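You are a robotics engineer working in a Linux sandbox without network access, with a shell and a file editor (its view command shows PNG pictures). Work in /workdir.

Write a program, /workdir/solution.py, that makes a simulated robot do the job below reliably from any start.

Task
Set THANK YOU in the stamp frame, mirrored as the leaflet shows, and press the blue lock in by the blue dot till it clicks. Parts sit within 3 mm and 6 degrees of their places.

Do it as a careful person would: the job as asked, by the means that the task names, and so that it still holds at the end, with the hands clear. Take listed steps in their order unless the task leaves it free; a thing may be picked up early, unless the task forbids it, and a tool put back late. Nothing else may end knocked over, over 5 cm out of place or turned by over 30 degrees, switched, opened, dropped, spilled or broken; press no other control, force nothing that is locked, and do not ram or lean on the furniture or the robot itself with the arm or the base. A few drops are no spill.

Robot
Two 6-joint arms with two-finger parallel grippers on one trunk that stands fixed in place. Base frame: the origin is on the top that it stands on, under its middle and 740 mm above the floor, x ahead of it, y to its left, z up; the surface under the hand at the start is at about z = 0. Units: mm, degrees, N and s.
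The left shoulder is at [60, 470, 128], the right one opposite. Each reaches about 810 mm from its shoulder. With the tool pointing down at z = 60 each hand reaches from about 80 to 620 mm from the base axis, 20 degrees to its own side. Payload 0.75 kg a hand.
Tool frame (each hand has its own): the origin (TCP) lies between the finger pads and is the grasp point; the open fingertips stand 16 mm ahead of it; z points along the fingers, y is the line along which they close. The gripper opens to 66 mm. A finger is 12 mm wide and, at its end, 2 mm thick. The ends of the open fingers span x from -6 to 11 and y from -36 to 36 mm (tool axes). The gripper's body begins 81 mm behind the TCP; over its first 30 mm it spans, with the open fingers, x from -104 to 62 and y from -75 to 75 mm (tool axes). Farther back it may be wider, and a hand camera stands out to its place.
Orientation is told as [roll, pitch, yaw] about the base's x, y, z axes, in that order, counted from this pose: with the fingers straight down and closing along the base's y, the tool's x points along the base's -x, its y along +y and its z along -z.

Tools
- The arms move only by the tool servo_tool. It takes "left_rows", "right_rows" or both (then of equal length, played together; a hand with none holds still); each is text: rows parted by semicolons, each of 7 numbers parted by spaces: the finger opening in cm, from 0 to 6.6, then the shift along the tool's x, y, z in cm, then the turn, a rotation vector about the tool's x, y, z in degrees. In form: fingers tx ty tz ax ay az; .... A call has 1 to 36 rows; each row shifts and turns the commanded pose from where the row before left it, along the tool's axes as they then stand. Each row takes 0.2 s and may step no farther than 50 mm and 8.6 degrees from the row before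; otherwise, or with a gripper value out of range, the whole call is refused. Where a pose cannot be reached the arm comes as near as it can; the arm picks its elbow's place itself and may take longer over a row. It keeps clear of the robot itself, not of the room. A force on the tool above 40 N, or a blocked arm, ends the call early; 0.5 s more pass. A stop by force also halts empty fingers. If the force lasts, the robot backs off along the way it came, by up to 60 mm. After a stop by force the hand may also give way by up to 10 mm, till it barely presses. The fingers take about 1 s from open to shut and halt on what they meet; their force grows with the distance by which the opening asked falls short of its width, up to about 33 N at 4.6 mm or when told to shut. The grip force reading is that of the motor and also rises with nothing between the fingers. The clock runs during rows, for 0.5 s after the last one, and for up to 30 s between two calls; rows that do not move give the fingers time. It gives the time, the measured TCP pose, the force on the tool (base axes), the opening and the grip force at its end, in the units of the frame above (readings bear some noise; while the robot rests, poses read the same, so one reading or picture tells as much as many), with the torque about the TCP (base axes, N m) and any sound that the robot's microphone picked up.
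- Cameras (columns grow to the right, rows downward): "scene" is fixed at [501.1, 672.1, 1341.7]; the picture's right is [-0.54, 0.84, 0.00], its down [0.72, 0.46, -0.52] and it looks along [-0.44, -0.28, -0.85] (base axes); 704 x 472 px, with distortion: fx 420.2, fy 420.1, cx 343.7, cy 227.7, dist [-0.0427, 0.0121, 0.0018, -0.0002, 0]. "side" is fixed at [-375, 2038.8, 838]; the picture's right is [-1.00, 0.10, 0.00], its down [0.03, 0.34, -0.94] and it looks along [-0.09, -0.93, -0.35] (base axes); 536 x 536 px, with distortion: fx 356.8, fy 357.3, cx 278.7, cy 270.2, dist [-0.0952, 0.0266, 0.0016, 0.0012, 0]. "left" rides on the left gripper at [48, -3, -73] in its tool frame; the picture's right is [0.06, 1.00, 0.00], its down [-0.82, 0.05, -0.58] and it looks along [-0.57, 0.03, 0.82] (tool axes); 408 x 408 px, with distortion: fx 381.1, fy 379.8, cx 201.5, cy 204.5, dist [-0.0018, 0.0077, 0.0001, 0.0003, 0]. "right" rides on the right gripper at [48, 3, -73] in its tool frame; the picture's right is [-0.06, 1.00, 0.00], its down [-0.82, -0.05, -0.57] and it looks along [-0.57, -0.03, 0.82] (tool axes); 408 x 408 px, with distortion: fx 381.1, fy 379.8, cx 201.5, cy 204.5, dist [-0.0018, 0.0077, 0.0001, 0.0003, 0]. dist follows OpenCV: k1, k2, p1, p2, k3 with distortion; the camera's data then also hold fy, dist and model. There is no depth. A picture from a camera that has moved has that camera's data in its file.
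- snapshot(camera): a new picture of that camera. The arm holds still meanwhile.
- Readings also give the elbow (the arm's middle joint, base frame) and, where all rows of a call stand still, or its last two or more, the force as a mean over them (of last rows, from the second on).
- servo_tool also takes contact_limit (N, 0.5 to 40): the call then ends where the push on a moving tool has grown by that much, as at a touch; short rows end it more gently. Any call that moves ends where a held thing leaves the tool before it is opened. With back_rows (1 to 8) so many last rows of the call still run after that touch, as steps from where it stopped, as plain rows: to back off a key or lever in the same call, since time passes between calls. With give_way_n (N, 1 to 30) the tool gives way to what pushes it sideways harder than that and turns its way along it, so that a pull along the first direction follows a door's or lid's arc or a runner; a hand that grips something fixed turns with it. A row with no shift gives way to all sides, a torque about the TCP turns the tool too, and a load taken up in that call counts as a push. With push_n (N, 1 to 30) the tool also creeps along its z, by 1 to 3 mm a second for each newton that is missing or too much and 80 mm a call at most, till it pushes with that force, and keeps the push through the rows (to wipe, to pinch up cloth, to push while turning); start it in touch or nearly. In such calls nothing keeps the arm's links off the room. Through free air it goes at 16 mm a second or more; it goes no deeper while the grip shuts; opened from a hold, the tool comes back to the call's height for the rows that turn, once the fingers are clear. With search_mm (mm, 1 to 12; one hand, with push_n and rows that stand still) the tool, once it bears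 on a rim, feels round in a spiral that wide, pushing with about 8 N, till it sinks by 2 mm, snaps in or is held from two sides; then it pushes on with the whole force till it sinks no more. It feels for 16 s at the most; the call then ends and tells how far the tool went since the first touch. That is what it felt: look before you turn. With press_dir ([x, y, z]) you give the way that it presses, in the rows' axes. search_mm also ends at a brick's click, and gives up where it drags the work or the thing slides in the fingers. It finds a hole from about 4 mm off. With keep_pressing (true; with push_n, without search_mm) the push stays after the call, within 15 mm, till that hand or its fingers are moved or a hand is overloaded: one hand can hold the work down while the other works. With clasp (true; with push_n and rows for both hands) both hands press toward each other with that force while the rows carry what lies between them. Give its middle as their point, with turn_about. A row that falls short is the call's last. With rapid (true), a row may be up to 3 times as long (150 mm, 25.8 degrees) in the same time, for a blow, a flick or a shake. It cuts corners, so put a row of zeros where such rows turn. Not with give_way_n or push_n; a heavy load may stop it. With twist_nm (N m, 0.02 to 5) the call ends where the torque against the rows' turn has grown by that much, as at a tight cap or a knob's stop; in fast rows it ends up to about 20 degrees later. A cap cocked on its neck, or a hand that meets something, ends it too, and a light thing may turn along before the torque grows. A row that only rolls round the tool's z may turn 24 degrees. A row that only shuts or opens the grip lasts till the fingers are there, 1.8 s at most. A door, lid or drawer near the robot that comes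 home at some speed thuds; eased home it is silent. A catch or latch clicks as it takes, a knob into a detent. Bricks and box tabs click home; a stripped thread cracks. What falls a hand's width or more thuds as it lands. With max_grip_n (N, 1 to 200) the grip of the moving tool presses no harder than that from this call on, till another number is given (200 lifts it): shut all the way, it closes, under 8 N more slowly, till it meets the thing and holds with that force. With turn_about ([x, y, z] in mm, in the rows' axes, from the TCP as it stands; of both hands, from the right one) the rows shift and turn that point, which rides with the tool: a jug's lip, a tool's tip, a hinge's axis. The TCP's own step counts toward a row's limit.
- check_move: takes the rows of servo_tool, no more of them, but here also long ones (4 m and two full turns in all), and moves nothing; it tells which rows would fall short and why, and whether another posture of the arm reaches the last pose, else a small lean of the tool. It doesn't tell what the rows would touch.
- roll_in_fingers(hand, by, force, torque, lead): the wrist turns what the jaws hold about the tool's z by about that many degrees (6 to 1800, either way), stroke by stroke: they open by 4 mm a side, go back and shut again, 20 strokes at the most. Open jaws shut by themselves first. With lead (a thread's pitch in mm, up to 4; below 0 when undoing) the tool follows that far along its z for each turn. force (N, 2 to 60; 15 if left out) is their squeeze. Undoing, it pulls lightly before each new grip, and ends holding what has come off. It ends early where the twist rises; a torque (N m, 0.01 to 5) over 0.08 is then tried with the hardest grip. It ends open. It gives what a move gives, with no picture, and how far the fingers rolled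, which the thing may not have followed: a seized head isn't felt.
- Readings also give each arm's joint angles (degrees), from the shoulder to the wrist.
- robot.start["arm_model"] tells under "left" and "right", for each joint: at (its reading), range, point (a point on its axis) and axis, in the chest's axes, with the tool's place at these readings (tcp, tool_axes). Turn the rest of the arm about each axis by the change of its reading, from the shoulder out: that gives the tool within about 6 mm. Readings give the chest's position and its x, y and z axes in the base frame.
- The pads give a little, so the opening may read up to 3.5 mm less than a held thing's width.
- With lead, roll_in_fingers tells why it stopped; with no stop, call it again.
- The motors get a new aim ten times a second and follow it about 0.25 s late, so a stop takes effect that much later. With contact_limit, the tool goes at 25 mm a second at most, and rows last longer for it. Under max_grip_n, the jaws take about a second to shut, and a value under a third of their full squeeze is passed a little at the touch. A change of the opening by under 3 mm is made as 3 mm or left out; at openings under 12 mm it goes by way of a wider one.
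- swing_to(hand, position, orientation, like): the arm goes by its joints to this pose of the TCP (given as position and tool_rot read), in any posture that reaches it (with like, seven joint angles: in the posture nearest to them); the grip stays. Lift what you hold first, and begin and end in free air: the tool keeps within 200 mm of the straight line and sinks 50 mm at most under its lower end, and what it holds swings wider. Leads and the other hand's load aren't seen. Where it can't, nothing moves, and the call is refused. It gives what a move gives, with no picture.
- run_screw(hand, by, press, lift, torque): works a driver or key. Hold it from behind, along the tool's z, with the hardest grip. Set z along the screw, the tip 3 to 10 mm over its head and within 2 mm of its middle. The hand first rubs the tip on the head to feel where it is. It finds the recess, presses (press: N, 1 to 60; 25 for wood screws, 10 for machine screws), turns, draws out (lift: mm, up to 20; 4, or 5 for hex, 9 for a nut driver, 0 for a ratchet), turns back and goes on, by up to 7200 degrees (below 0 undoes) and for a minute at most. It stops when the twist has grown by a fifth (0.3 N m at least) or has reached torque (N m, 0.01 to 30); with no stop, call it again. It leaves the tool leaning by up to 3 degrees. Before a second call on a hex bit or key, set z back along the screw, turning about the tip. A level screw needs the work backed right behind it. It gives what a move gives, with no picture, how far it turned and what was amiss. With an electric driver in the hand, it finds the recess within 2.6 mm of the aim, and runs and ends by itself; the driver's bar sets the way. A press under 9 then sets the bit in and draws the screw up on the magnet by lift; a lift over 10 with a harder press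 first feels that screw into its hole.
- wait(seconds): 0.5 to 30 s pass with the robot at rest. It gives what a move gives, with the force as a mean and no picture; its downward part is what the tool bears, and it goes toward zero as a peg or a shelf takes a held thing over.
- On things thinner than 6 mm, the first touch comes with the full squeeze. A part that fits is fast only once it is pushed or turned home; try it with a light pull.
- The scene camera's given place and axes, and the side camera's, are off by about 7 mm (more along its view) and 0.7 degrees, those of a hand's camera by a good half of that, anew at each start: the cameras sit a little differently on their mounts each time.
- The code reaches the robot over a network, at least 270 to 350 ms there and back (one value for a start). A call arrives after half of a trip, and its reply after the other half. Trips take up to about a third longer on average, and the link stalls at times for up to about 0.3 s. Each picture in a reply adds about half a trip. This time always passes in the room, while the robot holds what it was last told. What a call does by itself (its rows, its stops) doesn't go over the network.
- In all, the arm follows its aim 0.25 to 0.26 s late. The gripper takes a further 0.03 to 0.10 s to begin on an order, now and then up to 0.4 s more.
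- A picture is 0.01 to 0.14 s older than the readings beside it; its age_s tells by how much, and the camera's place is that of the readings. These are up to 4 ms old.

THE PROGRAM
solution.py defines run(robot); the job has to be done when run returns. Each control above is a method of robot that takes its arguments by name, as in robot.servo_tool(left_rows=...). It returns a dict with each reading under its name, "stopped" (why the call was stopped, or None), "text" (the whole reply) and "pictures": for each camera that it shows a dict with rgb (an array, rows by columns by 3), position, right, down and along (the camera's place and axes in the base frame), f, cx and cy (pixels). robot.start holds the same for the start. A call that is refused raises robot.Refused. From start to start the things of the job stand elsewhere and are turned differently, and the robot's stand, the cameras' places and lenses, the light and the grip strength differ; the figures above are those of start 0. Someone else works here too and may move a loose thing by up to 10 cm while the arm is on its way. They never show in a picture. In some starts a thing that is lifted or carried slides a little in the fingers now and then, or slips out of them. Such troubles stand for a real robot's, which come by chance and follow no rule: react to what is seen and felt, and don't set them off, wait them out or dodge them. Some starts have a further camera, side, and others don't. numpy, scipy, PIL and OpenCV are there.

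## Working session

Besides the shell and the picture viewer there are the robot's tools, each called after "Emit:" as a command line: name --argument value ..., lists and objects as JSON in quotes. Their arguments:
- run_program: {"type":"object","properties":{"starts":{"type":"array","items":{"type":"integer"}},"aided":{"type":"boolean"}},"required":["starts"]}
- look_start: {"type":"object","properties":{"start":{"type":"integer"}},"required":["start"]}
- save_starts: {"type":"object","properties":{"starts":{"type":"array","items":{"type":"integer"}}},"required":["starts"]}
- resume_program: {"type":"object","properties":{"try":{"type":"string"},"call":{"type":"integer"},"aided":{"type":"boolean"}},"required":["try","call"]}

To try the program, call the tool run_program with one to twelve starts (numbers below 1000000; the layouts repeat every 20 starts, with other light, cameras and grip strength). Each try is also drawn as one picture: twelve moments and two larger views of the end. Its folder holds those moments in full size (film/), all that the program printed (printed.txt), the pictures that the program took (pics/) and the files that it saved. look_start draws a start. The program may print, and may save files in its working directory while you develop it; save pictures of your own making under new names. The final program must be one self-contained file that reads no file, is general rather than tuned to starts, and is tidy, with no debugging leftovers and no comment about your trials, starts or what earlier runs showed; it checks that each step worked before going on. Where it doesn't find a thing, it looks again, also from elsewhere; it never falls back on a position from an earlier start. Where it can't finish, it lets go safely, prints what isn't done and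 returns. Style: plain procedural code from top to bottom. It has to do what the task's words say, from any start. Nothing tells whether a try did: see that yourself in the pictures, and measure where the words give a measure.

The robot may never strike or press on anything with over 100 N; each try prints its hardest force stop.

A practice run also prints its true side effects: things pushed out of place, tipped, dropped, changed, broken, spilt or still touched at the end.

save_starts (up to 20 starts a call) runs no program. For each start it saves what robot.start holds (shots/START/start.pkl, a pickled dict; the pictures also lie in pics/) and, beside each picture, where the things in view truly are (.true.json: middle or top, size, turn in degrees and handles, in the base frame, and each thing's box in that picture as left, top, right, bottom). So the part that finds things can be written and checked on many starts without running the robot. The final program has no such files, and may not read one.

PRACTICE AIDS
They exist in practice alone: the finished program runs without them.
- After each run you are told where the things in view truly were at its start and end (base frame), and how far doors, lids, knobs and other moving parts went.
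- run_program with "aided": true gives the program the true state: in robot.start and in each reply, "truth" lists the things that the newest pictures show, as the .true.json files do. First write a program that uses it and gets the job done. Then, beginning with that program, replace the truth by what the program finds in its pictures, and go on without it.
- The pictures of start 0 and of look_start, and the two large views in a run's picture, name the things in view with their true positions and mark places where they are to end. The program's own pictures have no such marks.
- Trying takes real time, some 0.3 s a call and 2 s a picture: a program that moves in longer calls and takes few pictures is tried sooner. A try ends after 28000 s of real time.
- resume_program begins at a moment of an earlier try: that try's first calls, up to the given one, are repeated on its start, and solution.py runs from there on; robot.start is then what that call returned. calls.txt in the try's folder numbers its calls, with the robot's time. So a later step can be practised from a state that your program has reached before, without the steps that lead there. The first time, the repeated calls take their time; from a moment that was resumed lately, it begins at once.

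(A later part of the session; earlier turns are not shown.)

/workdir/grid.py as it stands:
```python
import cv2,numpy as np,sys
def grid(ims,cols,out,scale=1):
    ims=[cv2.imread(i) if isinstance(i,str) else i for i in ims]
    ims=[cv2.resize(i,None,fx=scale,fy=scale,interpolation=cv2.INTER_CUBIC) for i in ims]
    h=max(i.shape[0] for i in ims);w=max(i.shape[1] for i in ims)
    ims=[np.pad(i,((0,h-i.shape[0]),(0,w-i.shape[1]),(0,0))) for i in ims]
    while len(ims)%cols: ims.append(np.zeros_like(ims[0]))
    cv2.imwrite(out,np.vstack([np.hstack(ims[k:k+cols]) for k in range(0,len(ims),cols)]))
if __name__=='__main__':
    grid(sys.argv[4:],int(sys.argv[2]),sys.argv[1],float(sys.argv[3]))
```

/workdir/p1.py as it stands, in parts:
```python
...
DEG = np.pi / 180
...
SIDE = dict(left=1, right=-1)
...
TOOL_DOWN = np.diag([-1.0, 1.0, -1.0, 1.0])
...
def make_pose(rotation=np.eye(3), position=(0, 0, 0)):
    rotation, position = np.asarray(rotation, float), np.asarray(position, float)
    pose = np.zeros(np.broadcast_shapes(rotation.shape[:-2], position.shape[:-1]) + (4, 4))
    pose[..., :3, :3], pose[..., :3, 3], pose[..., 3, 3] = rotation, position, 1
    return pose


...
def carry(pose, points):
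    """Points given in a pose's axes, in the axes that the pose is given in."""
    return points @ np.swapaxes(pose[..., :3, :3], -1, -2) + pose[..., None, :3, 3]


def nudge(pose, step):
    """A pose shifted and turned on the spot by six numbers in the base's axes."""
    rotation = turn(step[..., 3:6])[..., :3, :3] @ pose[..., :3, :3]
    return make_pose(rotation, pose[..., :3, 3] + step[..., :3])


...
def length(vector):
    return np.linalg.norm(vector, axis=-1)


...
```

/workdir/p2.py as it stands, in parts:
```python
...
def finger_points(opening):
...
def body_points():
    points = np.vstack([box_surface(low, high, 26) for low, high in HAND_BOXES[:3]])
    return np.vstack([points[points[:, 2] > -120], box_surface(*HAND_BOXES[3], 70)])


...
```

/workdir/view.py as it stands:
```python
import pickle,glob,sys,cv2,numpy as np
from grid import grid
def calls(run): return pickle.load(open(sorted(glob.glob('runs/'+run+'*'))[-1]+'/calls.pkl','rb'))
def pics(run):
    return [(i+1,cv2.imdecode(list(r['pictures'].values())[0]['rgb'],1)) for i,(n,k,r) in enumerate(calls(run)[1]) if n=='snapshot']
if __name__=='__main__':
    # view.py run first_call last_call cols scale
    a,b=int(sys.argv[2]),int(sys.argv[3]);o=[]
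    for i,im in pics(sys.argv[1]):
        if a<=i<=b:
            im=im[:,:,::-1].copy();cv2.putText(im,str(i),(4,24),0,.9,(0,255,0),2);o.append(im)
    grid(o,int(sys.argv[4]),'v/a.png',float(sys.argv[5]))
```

Emit:
run_program --starts '[24,26,27,31,34,35,36,37,39,22]' --aided true

```text
start 24: the program ran to its end; ended at 172 s after 79 calls; force stops 0; side effects: none; picture: runs/010_start24/film.png
truly, at the start (base frame, mm): letter u block middle [419.0, -14.0, 29.0], turned -40.0 degrees; letter o block middle [429.0, -293.0, 16.0], turned 16.0 degrees; letter y block middle [461.0, -136.0, 29.0], turned 118.0 degrees; spacer block middle [374.0, -237.0, 26.0], turned -87.0 degrees; letter k block middle [195.0, -142.0, 17.0], turned 15.0 degrees; letter n block middle [169.0, 36.0, 14.0], turned -131.0 degrees; letter a block middle [406.0, 148.0, 29.0], turned 140.0 degrees; letter h block middle [482.0, 6.0, 29.0], turned -39.0 degrees; letter t block middle [351.0, -27.0, 29.0], turned 28.0 degrees; type lock middle [414.0, 49.0, 20.0], turned -96.0 degrees; letter l block middle [360.0, -120.0, 29.0], turned -82.0 degrees; letter e block middle [360.0, 180.0, 29.0], turned -82.0 degrees; stamp frame middle [280.0, 30.0, 25.0], turned -90.0 degrees; type board middle [355.0, 30.0, 10.0], turned -90.0 degrees; letter w block middle [435.0, -85.0, 29.0], turned -86.0 degrees; yellow tea towel middle [363.0, -392.0, 8.0], its own corners [[211.0, -347.0, 1.0], [213.0, -478.0, 1.0], [258.0, -437.0, 6.0], [424.0, -284.0, 1.0]], 35% lying open
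truly, at the end (base frame, mm): letter u block middle [419.0, -14.0, 29.0], turned -40.0 degrees; letter o block middle [429.0, -293.0, 16.0], turned 16.0 degrees; letter y block middle [461.0, -136.0, 29.0], turned 118.0 degrees; spacer block middle [374.0, -237.0, 26.0], turned -87.0 degrees; letter k block middle [195.0, -142.0, 17.0], turned 15.0 degrees; letter n block middle [169.0, 36.0, 14.0], turned -131.0 degrees; letter a block middle [406.0, 148.0, 29.0], turned 140.0 degrees; letter h block middle [482.0, 6.0, 29.0], turned -39.0 degrees; letter t block middle [351.0, -27.0, 29.0], turned 28.0 degrees; type lock middle [414.0, 49.0, 20.0], turned -96.0 degrees; yellow tea towel middle [363.0, -392.0, 8.0], its own corners [[211.0, -347.0, 1.0], [213.0, -478.0, 1.0], [258.0, -437.0, 6.0], [424.0, -284.0, 1.0]], 35% lying open; letter l block middle [360.0, -120.0, 29.0], turned -82.0 degrees; letter w block middle [435.0, -85.0, 29.0], turned -86.0 degrees; type board middle [355.0, 30.0, 10.0], turned -90.0 degrees; letter e block middle [360.0, 180.0, 29.0], turned -82.0 degrees; leaflet middle [621.0, 47.0, 133.0], turned -91.0 degrees
True True
[280.74  27.86  -1.57 355.64  28.39  -1.57]
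calls 79 pics 37 cpu 22

start 26: the program ran to its end; ended at 169 s after 75 calls; force stops 0; side effects: none; picture: runs/010_start26/film.png
truly, at the start (base frame, mm): letter u block middle [352.0, -81.0, 29.0], turned -74.0 degrees; letter o block middle [518.0, -42.0, 14.0], turned -100.0 degrees; letter y block middle [433.0, -12.0, 29.0], turned -100.0 degrees; spacer block middle [401.0, -87.0, 26.0], turned 178.0 degrees; letter k block middle [197.0, -231.0, 17.0], turned 103.0 degrees; letter n block middle [307.0, 196.0, 29.0], turned 30.0 degrees; letter a block middle [432.0, 186.0, 29.0], turned 78.0 degrees; letter h block middle [462.0, 107.0, 29.0], turned -46.0 degrees; letter t block middle [419.0, -178.0, 29.0], turned 122.0 degrees; type lock middle [477.0, 153.0, 20.0], turned 1.0 degrees; letter e block middle [360.0, 180.0, 29.0], turned -82.0 degrees; stamp frame middle [280.0, 30.0, 25.0], turned -90.0 degrees; type board middle [355.0, 30.0, 10.0], turned -90.0 degrees; letter w block middle [435.0, -85.0, 29.0], turned -86.0 degrees; letter l block middle [360.0, -120.0, 29.0], turned -82.0 degrees; leaflet middle [635.0, 30.0, 133.0], turned -91.0 degrees
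truly, at the end (base frame, mm): letter u block middle [352.0, -81.0, 29.0], turned -74.0 degrees; letter o block middle [518.0, -42.0, 14.0], turned -100.0 degrees; letter y block middle [424.0, -2.0, 29.0], turned -93.0 degrees; spacer block middle [401.0, -87.0, 26.0], turned 178.0 degrees; letter k block middle [197.0, -231.0, 17.0], turned 103.0 degrees; letter n block middle [307.0, 196.0, 29.0], turned 30.0 degrees; letter a block middle [432.0, 186.0, 29.0], turned 78.0 degrees; letter h block middle [462.0, 107.0, 29.0], turned -46.0 degrees; letter t block middle [419.0, -178.0, 29.0], turned 122.0 degrees; type lock middle [477.0, 153.0, 20.0], turned 1.0 degrees; letter w block middle [435.0, -85.0, 29.0], turned -86.0 degrees; letter l block middle [360.0, -120.0, 29.0], turned -82.0 degrees; type board middle [355.0, 30.0, 10.0], turned -90.0 degrees; stamp frame middle [280.0, 30.0, 25.0], turned -90.0 degrees; leaflet middle [635.0, 30.0, 133.0], turned -91.0 degrees; yellow tea towel middle [363.0, -392.0, 8.0], its own corners [[211.0, -347.0, 1.0], [213.0, -478.0, 1.0], [258.0, -437.0, 6.0], [424.0, -284.0, 1.0]], 35% lying open
True True
[275.7   29.24  -1.57 350.54  29.05  -1.57]
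calls 75 pics 35 cpu 21

start 27: the program ran to its end; ended at 171 s after 80 calls; force stops 0; side effects: none; picture: runs/010_start27/film.png
truly, at the start (base frame, mm): letter u block middle [379.0, 327.0, 11.0], turned 55.0 degrees; letter o block middle [386.0, -216.0, 29.0], turned 45.0 degrees; letter y block middle [424.0, 197.0, 29.0], turned 108.0 degrees; spacer block middle [442.0, -45.0, 26.0], turned -102.0 degrees; letter k block middle [222.0, -194.0, 29.0], turned 19.0 degrees; letter n block middle [301.0, 342.0, 11.0], turned 14.0 degrees; letter a block middle [490.0, 137.0, 29.0], turned -144.0 degrees; letter h block middle [473.0, 184.0, 29.0], turned 167.0 degrees; letter t block middle [391.0, 122.0, 29.0], turned 36.0 degrees; type lock middle [508.0, -57.0, 14.0], turned 0.0 degrees; letter l block middle [360.0, -120.0, 29.0], turned -82.0 degrees; letter w block middle [435.0, -85.0, 29.0], turned -86.0 degrees; stamp frame middle [280.0, 30.0, 25.0], turned -90.0 degrees; type board middle [355.0, 30.0, 10.0], turned -90.0 degrees; letter e block middle [360.0, 180.0, 29.0], turned -82.0 degrees; leaflet middle [632.0, -24.0, 133.0], turned -91.0 degrees
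truly, at the end (base frame, mm): letter u block middle [428.0, 348.0, 11.0], turned -135.0 degrees; letter o block middle [386.0, -216.0, 29.0], turned 45.0 degrees; letter y block middle [424.0, 197.0, 29.0], turned 108.0 degrees; spacer block middle [446.0, -28.0, 18.0], turned -104.0 degrees; letter k block middle [222.0, -194.0, 29.0], turned 19.0 degrees; letter n block middle [301.0, 342.0, 11.0], turned 14.0 degrees; letter a block middle [490.0, 137.0, 29.0], turned -144.0 degrees; letter h block middle [473.0, 184.0, 29.0], turned 167.0 degrees; letter t block middle [391.0, 122.0, 29.0], turned 36.0 degrees; type lock middle [508.0, -57.0, 14.0], turned 0.0 degrees; letter l block middle [360.0, -120.0, 29.0], turned -82.0 degrees; letter w block middle [435.0, -85.0, 29.0], turned -86.0 degrees; yellow tea towel middle [363.0, -392.0, 8.0], its own corners [[211.0, -347.0, 1.0], [213.0, -478.0, 1.0], [258.0, -437.0, 6.0], [424.0, -284.0, 1.0]], 35% lying open; type board middle [355.0, 30.0, 10.0], turned -90.0 degrees; stamp frame middle [280.0, 30.0, 25.0], turned -90.0 degrees; leaflet middle [632.0, -24.0, 133.0], turned -91.0 degrees
True True
[278.95  28.06  -1.57 353.89  27.93  -1.57]
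calls 80 pics 38 cpu 21

start 31: the program ran to its end; ended at 173 s after 80 calls; force stops 0; side effects: none; picture: runs/010_start31/film.png
truly, at the start (base frame, mm): letter u block middle [468.0, 195.0, 29.0], turned 65.0 degrees; letter o block middle [484.0, 9.0, 29.0], turned 109.0 degrees; letter y block middle [360.0, -170.0, 29.0], turned -78.0 degrees; spacer block middle [361.0, -215.0, 26.0], turned 141.0 degrees; letter k block middle [166.0, -68.0, 10.0], turned -122.0 degrees; letter n block middle [305.0, 210.0, 29.0], turned -52.0 degrees; letter a block middle [428.0, -155.0, 29.0], turned -29.0 degrees; letter h block middle [516.0, 120.0, 14.0], turned 88.0 degrees; letter t block middle [376.0, 259.0, 29.0], turned -170.0 degrees; type lock middle [419.0, 75.0, 20.0], turned 77.0 degrees; letter l block middle [360.0, -120.0, 29.0], turned -82.0 degrees; letter e block middle [360.0, 180.0, 29.0], turned -82.0 degrees; letter w block middle [435.0, -85.0, 29.0], turned -86.0 degrees; stamp frame middle [280.0, 30.0, 25.0], turned -90.0 degrees; type board middle [355.0, 30.0, 10.0], turned -90.0 degrees; leaflet middle [637.0, 39.0, 133.0], turned -90.0 degrees
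truly, at the end (base frame, mm): letter u block middle [466.0, 210.0, 29.0], turned 74.0 degrees; letter o block middle [484.0, 9.0, 29.0], turned 109.0 degrees; letter y block middle [360.0, -170.0, 29.0], turned -78.0 degrees; spacer block middle [361.0, -215.0, 26.0], turned 141.0 degrees; letter k block middle [166.0, -68.0, 10.0], turned -122.0 degrees; letter n block middle [305.0, 210.0, 29.0], turned -52.0 degrees; letter a block middle [428.0, -155.0, 29.0], turned -29.0 degrees; letter t block middle [376.0, 259.0, 29.0], turned -170.0 degrees; type lock middle [419.0, 75.0, 20.0], turned 77.0 degrees; letter l block middle [360.0, -120.0, 29.0], turned -82.0 degrees; letter w block middle [435.0, -85.0, 29.0], turned -86.0 degrees; yellow tea towel middle [363.0, -392.0, 8.0], its own corners [[211.0, -347.0, 1.0], [213.0, -478.0, 1.0], [258.0, -437.0, 6.0], [424.0, -284.0, 1.0]], 35% lying open; type board middle [355.0, 30.0, 10.0], turned -90.0 degrees; stamp frame middle [280.0, 30.0, 25.0], turned -90.0 degrees; leaflet middle [637.0, 39.0, 133.0], turned -90.0 degrees; letter e block middle [360.0, 180.0, 29.0], turned -82.0 degrees
True True
[288.33  30.95  -1.57 363.34  31.19  -1.57]
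calls 80 pics 38 cpu 21

start 34: the program ran to its end; ended at 166 s after 76 calls; force stops 0; side effects: none; picture: runs/010_start34/film.png
truly, at the start (base frame, mm): letter u block middle [446.0, 173.0, 29.0], turned 3.0 degrees; letter o block middle [443.0, 20.0, 29.0], turned 169.0 degrees; letter y block middle [351.0, -22.0, 29.0], turned 3.0 degrees; spacer block middle [451.0, -26.0, 26.0], turned -60.0 degrees; letter k block middle [184.0, -144.0, 10.0], turned -179.0 degrees; letter n block middle [331.0, 230.0, 29.0], turned -12.0 degrees; letter a block middle [367.0, -165.0, 29.0], turned -113.0 degrees; letter h block middle [470.0, -162.0, 29.0], turned 2.0 degrees; letter t block middle [405.0, 98.0, 29.0], turned -31.0 degrees; type lock middle [482.0, 121.0, 20.0], turned -26.0 degrees; letter e block middle [360.0, 180.0, 29.0], turned -82.0 degrees; stamp frame middle [280.0, 30.0, 25.0], turned -90.0 degrees; type board middle [355.0, 30.0, 10.0], turned -90.0 degrees; letter l block middle [360.0, -120.0, 29.0], turned -82.0 degrees; letter w block middle [435.0, -85.0, 29.0], turned -86.0 degrees; leaflet middle [624.0, -9.0, 133.0], turned -88.0 degrees
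truly, at the end (base frame, mm): letter u block middle [446.0, 173.0, 29.0], turned 3.0 degrees; letter o block middle [443.0, 20.0, 29.0], turned 169.0 degrees; letter y block middle [356.0, -21.0, 29.0], turned 7.0 degrees; letter k block middle [184.0, -144.0, 10.0], turned -179.0 degrees; letter n block middle [331.0, 230.0, 29.0], turned -12.0 degrees; letter a block middle [415.0, -161.0, 29.0], turned -114.0 degrees; letter h block middle [470.0, -162.0, 29.0], turned 2.0 degrees; letter t block middle [405.0, 98.0, 29.0], turned -31.0 degrees; letter l block middle [360.0, -120.0, 29.0], turned -82.0 degrees; letter w block middle [435.0, -85.0, 29.0], turned -86.0 degrees; type board middle [355.0, 30.0, 10.0], turned -90.0 degrees; stamp frame middle [280.0, 30.0, 25.0], turned -90.0 degrees; yellow tea towel middle [363.0, -392.0, 8.0], its own corners [[211.0, -347.0, 1.0], [213.0, -478.0, 1.0], [258.0, -437.0, 6.0], [424.0, -284.0, 1.0]], 35% lying open; leaflet middle [624.0, -9.0, 133.0], turned -88.0 degrees; letter e block middle [360.0, 180.0, 29.0], turned -82.0 degrees
True True
[279.64  32.    -1.56 354.44  32.48  -1.56]
calls 76 pics 36 cpu 21

start 35: the program ran to its end; ended at 158 s after 73 calls; force stops 0; side effects: none; picture: runs/010_start35/film.png
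truly, at the start (base frame, mm): letter u block middle [472.0, 74.0, 29.0], turned 53.0 degrees; letter o block middle [512.0, -87.0, 17.0], turned 180.0 degrees; letter y block middle [370.0, -226.0, 29.0], turned 12.0 degrees; spacer block middle [513.0, -9.0, 19.0], turned 96.0 degrees; letter k block middle [218.0, -99.0, 29.0], turned 0.0 degrees; letter n block middle [299.0, 257.0, 29.0], turned -171.0 degrees; letter a block middle [465.0, 165.0, 29.0], turned -80.0 degrees; letter h block middle [430.0, 114.0, 29.0], turned 92.0 degrees; letter t block middle [385.0, 241.0, 29.0], turned -36.0 degrees; type lock middle [452.0, -21.0, 20.0], turned 168.0 degrees; letter l block middle [360.0, -120.0, 29.0], turned -82.0 degrees; letter w block middle [435.0, -85.0, 29.0], turned -86.0 degrees; letter e block middle [360.0, 180.0, 29.0], turned -82.0 degrees; stamp frame middle [280.0, 30.0, 25.0], turned -90.0 degrees; type board middle [355.0, 30.0, 10.0], turned -90.0 degrees; leaflet middle [625.0, 30.0, 133.0], turned -90.0 degrees
truly, at the end (base frame, mm): letter u block middle [472.0, 74.0, 29.0], turned 53.0 degrees; letter o block middle [512.0, -87.0, 17.0], turned 180.0 degrees; letter y block middle [370.0, -226.0, 29.0], turned 12.0 degrees; spacer block middle [513.0, -12.0, 19.0], turned 96.0 degrees; letter k block middle [218.0, -99.0, 29.0], turned 0.0 degrees; letter n block middle [299.0, 257.0, 29.0], turned -171.0 degrees; letter a block middle [465.0, 165.0, 29.0], turned -81.0 degrees; letter h block middle [430.0, 114.0, 29.0], turned 92.0 degrees; letter t block middle [385.0, 241.0, 29.0], turned -36.0 degrees; type lock middle [452.0, -21.0, 20.0], turned 168.0 degrees; letter w block middle [438.0, -103.0, 29.0], turned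 -116.0 degrees; letter l block middle [360.0, -120.0, 29.0], turned -82.0 degrees; type board middle [355.0, 30.0, 10.0], turned -90.0 degrees; leaflet middle [625.0, 30.0, 133.0], turned -90.0 degrees; stamp frame middle [280.0, 30.0, 25.0], turned -90.0 degrees; letter e block middle [372.0, 174.0, 29.0], turned -57.0 degrees
True True
[286.71  28.63  -1.58 361.72  28.62  -1.58]
calls 73 pics 34 cpu 21

start 36: the program ran to its end; ended at 174 s after 77 calls; force stops 0; side effects: none; picture: runs/010_start36/film.png
truly, at the start (base frame, mm): letter u block middle [382.0, 232.0, 29.0], turned -10.0 degrees; letter o block middle [364.0, -210.0, 29.0], turned 80.0 degrees; letter y block middle [512.0, -70.0, 16.0], turned 180.0 degrees; spacer block middle [370.0, 46.0, 26.0], turned 36.0 degrees; letter k block middle [195.0, -214.0, 17.0], turned 72.0 degrees; letter n block middle [304.0, 232.0, 29.0], turned -75.0 degrees; letter a block middle [464.0, 166.0, 29.0], turned 125.0 degrees; letter h block middle [446.0, -8.0, 29.0], turned 161.0 degrees; letter t block middle [433.0, 106.0, 29.0], turned 2.0 degrees; type lock middle [475.0, 75.0, 20.0], turned 162.0 degrees; letter l block middle [360.0, -120.0, 29.0], turned -82.0 degrees; letter w block middle [435.0, -85.0, 29.0], turned -86.0 degrees; letter e block middle [360.0, 180.0, 29.0], turned -82.0 degrees; stamp frame middle [280.0, 30.0, 25.0], turned -90.0 degrees; type board middle [355.0, 30.0, 10.0], turned -90.0 degrees; yellow tea towel middle [363.0, -392.0, 8.0], its own corners [[211.0, -347.0, 1.0], [213.0, -478.0, 1.0], [258.0, -437.0, 6.0], [424.0, -284.0, 1.0]], 35% lying open
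truly, at the end (base frame, mm): letter o block middle [364.0, -210.0, 29.0], turned 80.0 degrees; letter y block middle [512.0, -70.0, 16.0], turned 180.0 degrees; letter k block middle [195.0, -214.0, 17.0], turned 72.0 degrees; letter n block middle [304.0, 232.0, 29.0], turned -75.0 degrees; letter a block middle [464.0, 166.0, 29.0], turned 125.0 degrees; letter h block middle [446.0, -8.0, 29.0], turned 161.0 degrees; letter t block middle [433.0, 106.0, 29.0], turned 2.0 degrees; letter w block middle [341.0, -135.0, 29.0], turned -66.0 degrees; letter l block middle [316.0, -148.0, 29.0], turned -66.0 degrees; type board middle [355.0, 30.0, 10.0], turned -90.0 degrees; stamp frame middle [280.0, 30.0, 25.0], turned -90.0 degrees; yellow tea towel middle [363.0, -392.0, 8.0], its own corners [[211.0, -347.0, 1.0], [213.0, -478.0, 1.0], [258.0, -437.0, 6.0], [424.0, -284.0, 1.0]], 35% lying open; leaflet middle [625.0, 30.0, 133.0], turned -90.0 degrees; letter e block middle [360.0, 180.0, 29.0], turned -82.0 degrees; orange t-shirt middle [131.0, 728.0, 32.0], its own corners (two of the hem, then the upper outer ends) [[136.0, 649.0, 1.0], [127.0, 721.0, 1.0], [229.0, 777.0, 1.0], [54.0, 673.0, 1.0]], the middle of its top edge [153.0, 812.0, 5.0], 20% lying open
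True True
[282.2   29.78  -1.58 357.08  29.51  -1.58]
calls 77 pics 36 cpu 21

start 37: the program ran to its end; ended at 184 s after 79 calls; force stops 0; side effects: none; picture: runs/010_start37/film.png
truly, at the start (base frame, mm): letter u block middle [474.0, 182.0, 29.0], turned 78.0 degrees; letter o block middle [383.0, -194.0, 29.0], turned -147.0 degrees; letter y block middle [517.0, 67.0, 12.0], turned 73.0 degrees; spacer block middle [426.0, 62.0, 26.0], turned -111.0 degrees; letter k block middle [273.0, -270.0, 10.0], turned -138.0 degrees; letter a block middle [481.0, -118.0, 29.0], turned -79.0 degrees; letter h block middle [452.0, -24.0, 29.0], turned 136.0 degrees; letter t block middle [455.0, 120.0, 29.0], turned -169.0 degrees; type lock middle [391.0, -4.0, 20.0], turned 174.0 degrees; letter l block middle [360.0, -120.0, 29.0], turned -82.0 degrees; letter e block middle [360.0, 180.0, 29.0], turned -82.0 degrees; letter w block middle [435.0, -85.0, 29.0], turned -86.0 degrees; stamp frame middle [280.0, 30.0, 25.0], turned -90.0 degrees; type board middle [355.0, 30.0, 10.0], turned -90.0 degrees; yellow tea towel middle [363.0, -392.0, 8.0], its own corners [[211.0, -347.0, 1.0], [213.0, -478.0, 1.0], [258.0, -437.0, 6.0], [424.0, -284.0, 1.0]], 35% lying open; leaflet middle [632.0, 40.0, 133.0], turned -90.0 degrees
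truly, at the end (base frame, mm): letter u block middle [474.0, 182.0, 29.0], turned 78.0 degrees; letter o block middle [383.0, -194.0, 29.0], turned -147.0 degrees; letter y block middle [516.0, 72.0, 12.0], turned -9.0 degrees; spacer block middle [426.0, 62.0, 26.0], turned -111.0 degrees; letter k block middle [273.0, -270.0, 10.0], turned -138.0 degrees; letter a block middle [516.0, -104.0, 14.0], turned -88.0 degrees; letter h block middle [479.0, -38.0, 29.0], turned -161.0 degrees; letter t block middle [398.0, 121.0, 21.0], turned 19.0 degrees; type lock middle [391.0, -4.0, 20.0], turned 174.0 degrees; yellow tea towel middle [363.0, -392.0, 8.0], its own corners [[211.0, -347.0, 1.0], [213.0, -478.0, 1.0], [258.0, -437.0, 6.0], [424.0, -284.0, 1.0]], 35% lying open; letter l block middle [360.0, -120.0, 29.0], turned -82.0 degrees; letter w block middle [447.0, -88.0, 29.0], turned -60.0 degrees; stamp frame middle [280.0, 30.0, 25.0], turned -90.0 degrees; type board middle [355.0, 30.0, 10.0], turned -90.0 degrees; letter e block middle [360.0, 180.0, 29.0], turned -82.0 degrees; orange t-shirt middle [131.0, 728.0, 32.0], its own corners (two of the hem, then the upper outer ends) [[136.0, 649.0, 1.0], [127.0, 721.0, 1.0], [229.0, 777.0, 1.0], [54.0, 673.0, 1.0]], the middle of its top edge [153.0, 812.0, 5.0], 20% lying open
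True True
[280.2   32.08  -1.57 355.11  32.42  -1.57]
calls 79 pics 37 cpu 21

start 39: the program ran to its end; ended at 188 s after 89 calls; force stops 0; side effects: none; picture: runs/010_start39/film.png
truly, at the start (base frame, mm): letter u block middle [383.0, 88.0, 29.0], turned -94.0 degrees; letter o block middle [438.0, -164.0, 29.0], turned 28.0 degrees; letter y block middle [449.0, 180.0, 29.0], turned 132.0 degrees; spacer block middle [396.0, -256.0, 14.0], turned -144.0 degrees; letter k block middle [228.0, -134.0, 29.0], turned 174.0 degrees; letter n block middle [319.0, 256.0, 29.0], turned 149.0 degrees; letter a block middle [352.0, 318.0, 17.0], turned -154.0 degrees; letter h block middle [517.0, -81.0, 17.0], turned 0.0 degrees; letter t block middle [513.0, 141.0, 13.0], turned 180.0 degrees; type lock middle [458.0, 38.0, 20.0], turned -137.0 degrees; stamp frame middle [280.0, 30.0, 25.0], turned -90.0 degrees; letter l block middle [360.0, -120.0, 29.0], turned -82.0 degrees; type board middle [355.0, 30.0, 10.0], turned -90.0 degrees; letter w block middle [435.0, -85.0, 29.0], turned -86.0 degrees; letter e block middle [360.0, 180.0, 29.0], turned -82.0 degrees; leaflet middle [625.0, 30.0, 133.0], turned -90.0 degrees
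truly, at the end (base frame, mm): letter u block middle [382.0, 106.0, 29.0], turned -83.0 degrees; letter o block middle [438.0, -164.0, 29.0], turned 28.0 degrees; letter y block middle [449.0, 180.0, 29.0], turned 132.0 degrees; spacer block middle [396.0, -256.0, 14.0], turned -144.0 degrees; letter k block middle [228.0, -134.0, 29.0], turned 174.0 degrees; letter n block middle [319.0, 256.0, 29.0], turned 149.0 degrees; letter a block middle [352.0, 318.0, 17.0], turned -154.0 degrees; letter h block middle [517.0, -81.0, 17.0], turned 0.0 degrees; letter t block middle [513.0, 141.0, 13.0], turned 180.0 degrees; type lock middle [458.0, 38.0, 20.0], turned -136.0 degrees; letter l block middle [360.0, -120.0, 29.0], turned -82.0 degrees; letter w block middle [435.0, -85.0, 29.0], turned -86.0 degrees; yellow tea towel middle [363.0, -392.0, 8.0], its own corners [[211.0, -347.0, 1.0], [213.0, -478.0, 1.0], [258.0, -437.0, 6.0], [424.0, -284.0, 1.0]], 35% lying open; type board middle [355.0, 30.0, 10.0], turned -90.0 degrees; stamp frame middle [280.0, 30.0, 25.0], turned -90.0 degrees; leaflet middle [625.0, 30.0, 133.0], turned -90.0 degrees
True True
[283.65  29.59  -1.57 358.61  29.66  -1.57]
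calls 89 pics 42 cpu 22

start 22: the program ran to its end; ended at 167 s after 73 calls; force stops 0; side effects: none; picture: runs/010_start22/film.png
truly, at the start (base frame, mm): letter u block middle [432.0, 185.0, 29.0], turned 25.0 degrees; letter o block middle [409.0, -129.0, 29.0], turned -79.0 degrees; letter y block middle [456.0, -8.0, 29.0], turned -93.0 degrees; spacer block middle [414.0, -19.0, 26.0], turned -118.0 degrees; letter k block middle [317.0, -270.0, 10.0], turned 71.0 degrees; letter n block middle [341.0, 275.0, 29.0], turned 175.0 degrees; letter a block middle [482.0, 144.0, 29.0], turned -25.0 degrees; letter h block middle [386.0, 77.0, 29.0], turned -170.0 degrees; letter t block middle [472.0, 90.0, 29.0], turned 172.0 degrees; type lock middle [430.0, 89.0, 20.0], turned 30.0 degrees; letter l block middle [360.0, -120.0, 29.0], turned -82.0 degrees; letter e block middle [360.0, 180.0, 29.0], turned -82.0 degrees; letter w block middle [435.0, -85.0, 29.0], turned -86.0 degrees; stamp frame middle [280.0, 30.0, 25.0], turned -90.0 degrees; type board middle [355.0, 30.0, 10.0], turned -90.0 degrees; yellow tea towel middle [363.0, -392.0, 8.0], its own corners [[211.0, -347.0, 1.0], [213.0, -478.0, 1.0], [258.0, -437.0, 6.0], [424.0, -284.0, 1.0]], 35% lying open
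truly, at the end (base frame, mm): letter u block middle [432.0, 185.0, 29.0], turned 25.0 degrees; letter o block middle [409.0, -129.0, 29.0], turned -79.0 degrees; letter y block middle [456.0, -8.0, 29.0], turned -93.0 degrees; spacer block middle [414.0, -19.0, 26.0], turned -118.0 degrees; letter k block middle [317.0, -270.0, 10.0], turned 71.0 degrees; letter n block middle [341.0, 275.0, 29.0], turned 175.0 degrees; letter a block middle [482.0, 144.0, 29.0], turned -25.0 degrees; letter h block middle [386.0, 77.0, 29.0], turned -170.0 degrees; letter t block middle [472.0, 90.0, 29.0], turned 172.0 degrees; yellow tea towel middle [363.0, -392.0, 8.0], its own corners [[211.0, -347.0, 1.0], [213.0, -478.0, 1.0], [258.0, -437.0, 6.0], [424.0, -284.0, 1.0]], 35% lying open; letter l block middle [360.0, -120.0, 29.0], turned -82.0 degrees; letter w block middle [435.0, -85.0, 29.0], turned -86.0 degrees; stamp frame middle [280.0, 30.0, 25.0], turned -90.0 degrees; type board middle [355.0, 30.0, 10.0], turned -90.0 degrees; letter e block middle [360.0, 180.0, 29.0], turned -82.0 degrees; orange t-shirt middle [131.0, 728.0, 32.0], its own corners (two of the hem, then the upper outer ends) [[136.0, 649.0, 1.0], [127.0, 721.0, 1.0], [229.0, 777.0, 1.0], [54.0, 673.0, 1.0]], the middle of its top edge [153.0, 812.0, 5.0], 20% lying open
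True True
[278.65  28.52  -1.57 353.89  28.47  -1.57]
calls 73 pics 34 cpu 21
```

```bash
cd /workdir
cat > lib.py <<'E'
import glob as _g
for _f in sorted(_g.glob('/workdir/p[1-9].py')): exec(compile(open(_f).read(),_f,'exec'))
import pickle,glob,sys,time
from view import calls
from grid import grid as montage
np.set_printoptions(linewidth=220,suppress=True,precision=2)
def rtool(r,h): return make_pose(Rotation.from_euler('xyz',r[h+'_tool_rot'],degrees=True).as_matrix(),r[h+'_position'])@TOOL_DOWN
def shot(r):
    h,p=list(r['pictures'].items())[0];return h,{**p,'rgb':cv2.imdecode(p['rgb'],1)}
E
python - <<'E'
from lib import *
pts=np.vstack([finger_points(66),body_points()]);print(len(pts))
for run in sorted(glob.glob('runs/010*')):
    st,L=calls(run[5:]);last={};cur={h:rtool(st,h) for h in SIDE};paths=[]
    for i,(n,k,r) in enumerate(L):
        if n=='snapshot':
            for t in r['truth']:
                c=np.array(t['centre'])
                if t['name'] in last and length(c-last[t['name']][0])>3 and 'towel' not in t['name']:
                    o,j=last[t['name']];d=min([length(carry(P,pts)-o).min() for m,P in paths if m>j]+[999])
                    print(run[9:],t['name'],j,i,o,c,'nearest gripper point to centre %.0f'%d)
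                last[t['name']]=(c,i)
        else:
            for h in SIDE:
                if h+'_rows' in k:
                    P=cur[h];o=[]
                    for row in k[h+'_rows'].split(';'):
                        v=np.array(row.split(),float)[1:]*[10,10,10,DEG,DEG,DEG];P=P@nudge(np.eye(4),v);o.append(P)
                    paths.append((i,np.array(o)))
                cur[h]=rtool(r,h)
E
```

```text
238
start26 letter y block 65 67 [433. -12.  29.] [438. -14.  33.] nearest gripper point to centre 39
start26 letter y block 67 70 [438. -14.  33.] [425.  -1.  29.] nearest gripper point to centre 33
start27 letter u block 65 67 [379. 327.  11.] [428. 348.  11.] nearest gripper point to centre 51
start27 spacer block 75 77 [442. -45.  26.] [446. -28.  18.] nearest gripper point to centre 4
start31 letter u block 59 61 [468. 195.  29.] [466. 210.  29.] nearest gripper point to centre 19
start34 letter y block 73 75 [351. -22.  29.] [356. -20.  30.] nearest gripper point to centre 33
start34 letter a block 73 75 [ 367. -165.   29.] [ 415. -161.   29.] nearest gripper point to centre 45
start35 letter a block 61 63 [465. 165.  29.] [466. 162.  31.] nearest gripper point to centre 18
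start35 letter e block 61 63 [360. 180.  29.] [372. 174.  29.] nearest gripper point to centre 26
start35 letter a block 63 65 [466. 162.  31.] [465. 165.  29.] nearest gripper point to centre 31
start35 letter w block 65 67 [435. -85.  29.] [ 438. -103.   29.] nearest gripper point to centre 20
start36 letter w block 72 74 [435. -85.  30.] [ 367. -113.   29.] nearest gripper point to centre 17
start36 letter l block 72 74 [ 360. -120.   29.] [ 343. -128.   29.] nearest gripper point to centre 45
start36 letter w block 74 76 [ 367. -113.   29.] [ 341. -135.   29.] nearest gripper point to centre 12
start36 letter l block 74 76 [ 343. -128.   29.] [ 316. -148.   29.] nearest gripper point to centre 19
start37 letter t block 59 61 [455. 120.  29.] [449. 122.  29.] nearest gripper point to centre 27
start37 letter y block 63 65 [517.  67.  12.] [516.  72.  12.] nearest gripper point to centre 30
start37 letter t block 63 65 [449. 123.  29.] [398. 121.  21.] nearest gripper point to centre 10
start37 letter h block 67 69 [452. -24.  29.] [475. -36.  29.] nearest gripper point to centre 23
start37 letter w block 67 69 [435. -85.  29.] [447. -88.  29.] nearest gripper point to centre 32
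start37 letter h block 69 71 [475. -36.  29.] [479. -38.  29.] nearest gripper point to centre 10
start37 letter a block 71 74 [ 481. -118.   29.] [ 516. -104.   14.] nearest gripper point to centre 39
start39 letter u block 75 78 [383.  88.  29.] [382. 106.  29.] nearest gripper point to centre 32
```

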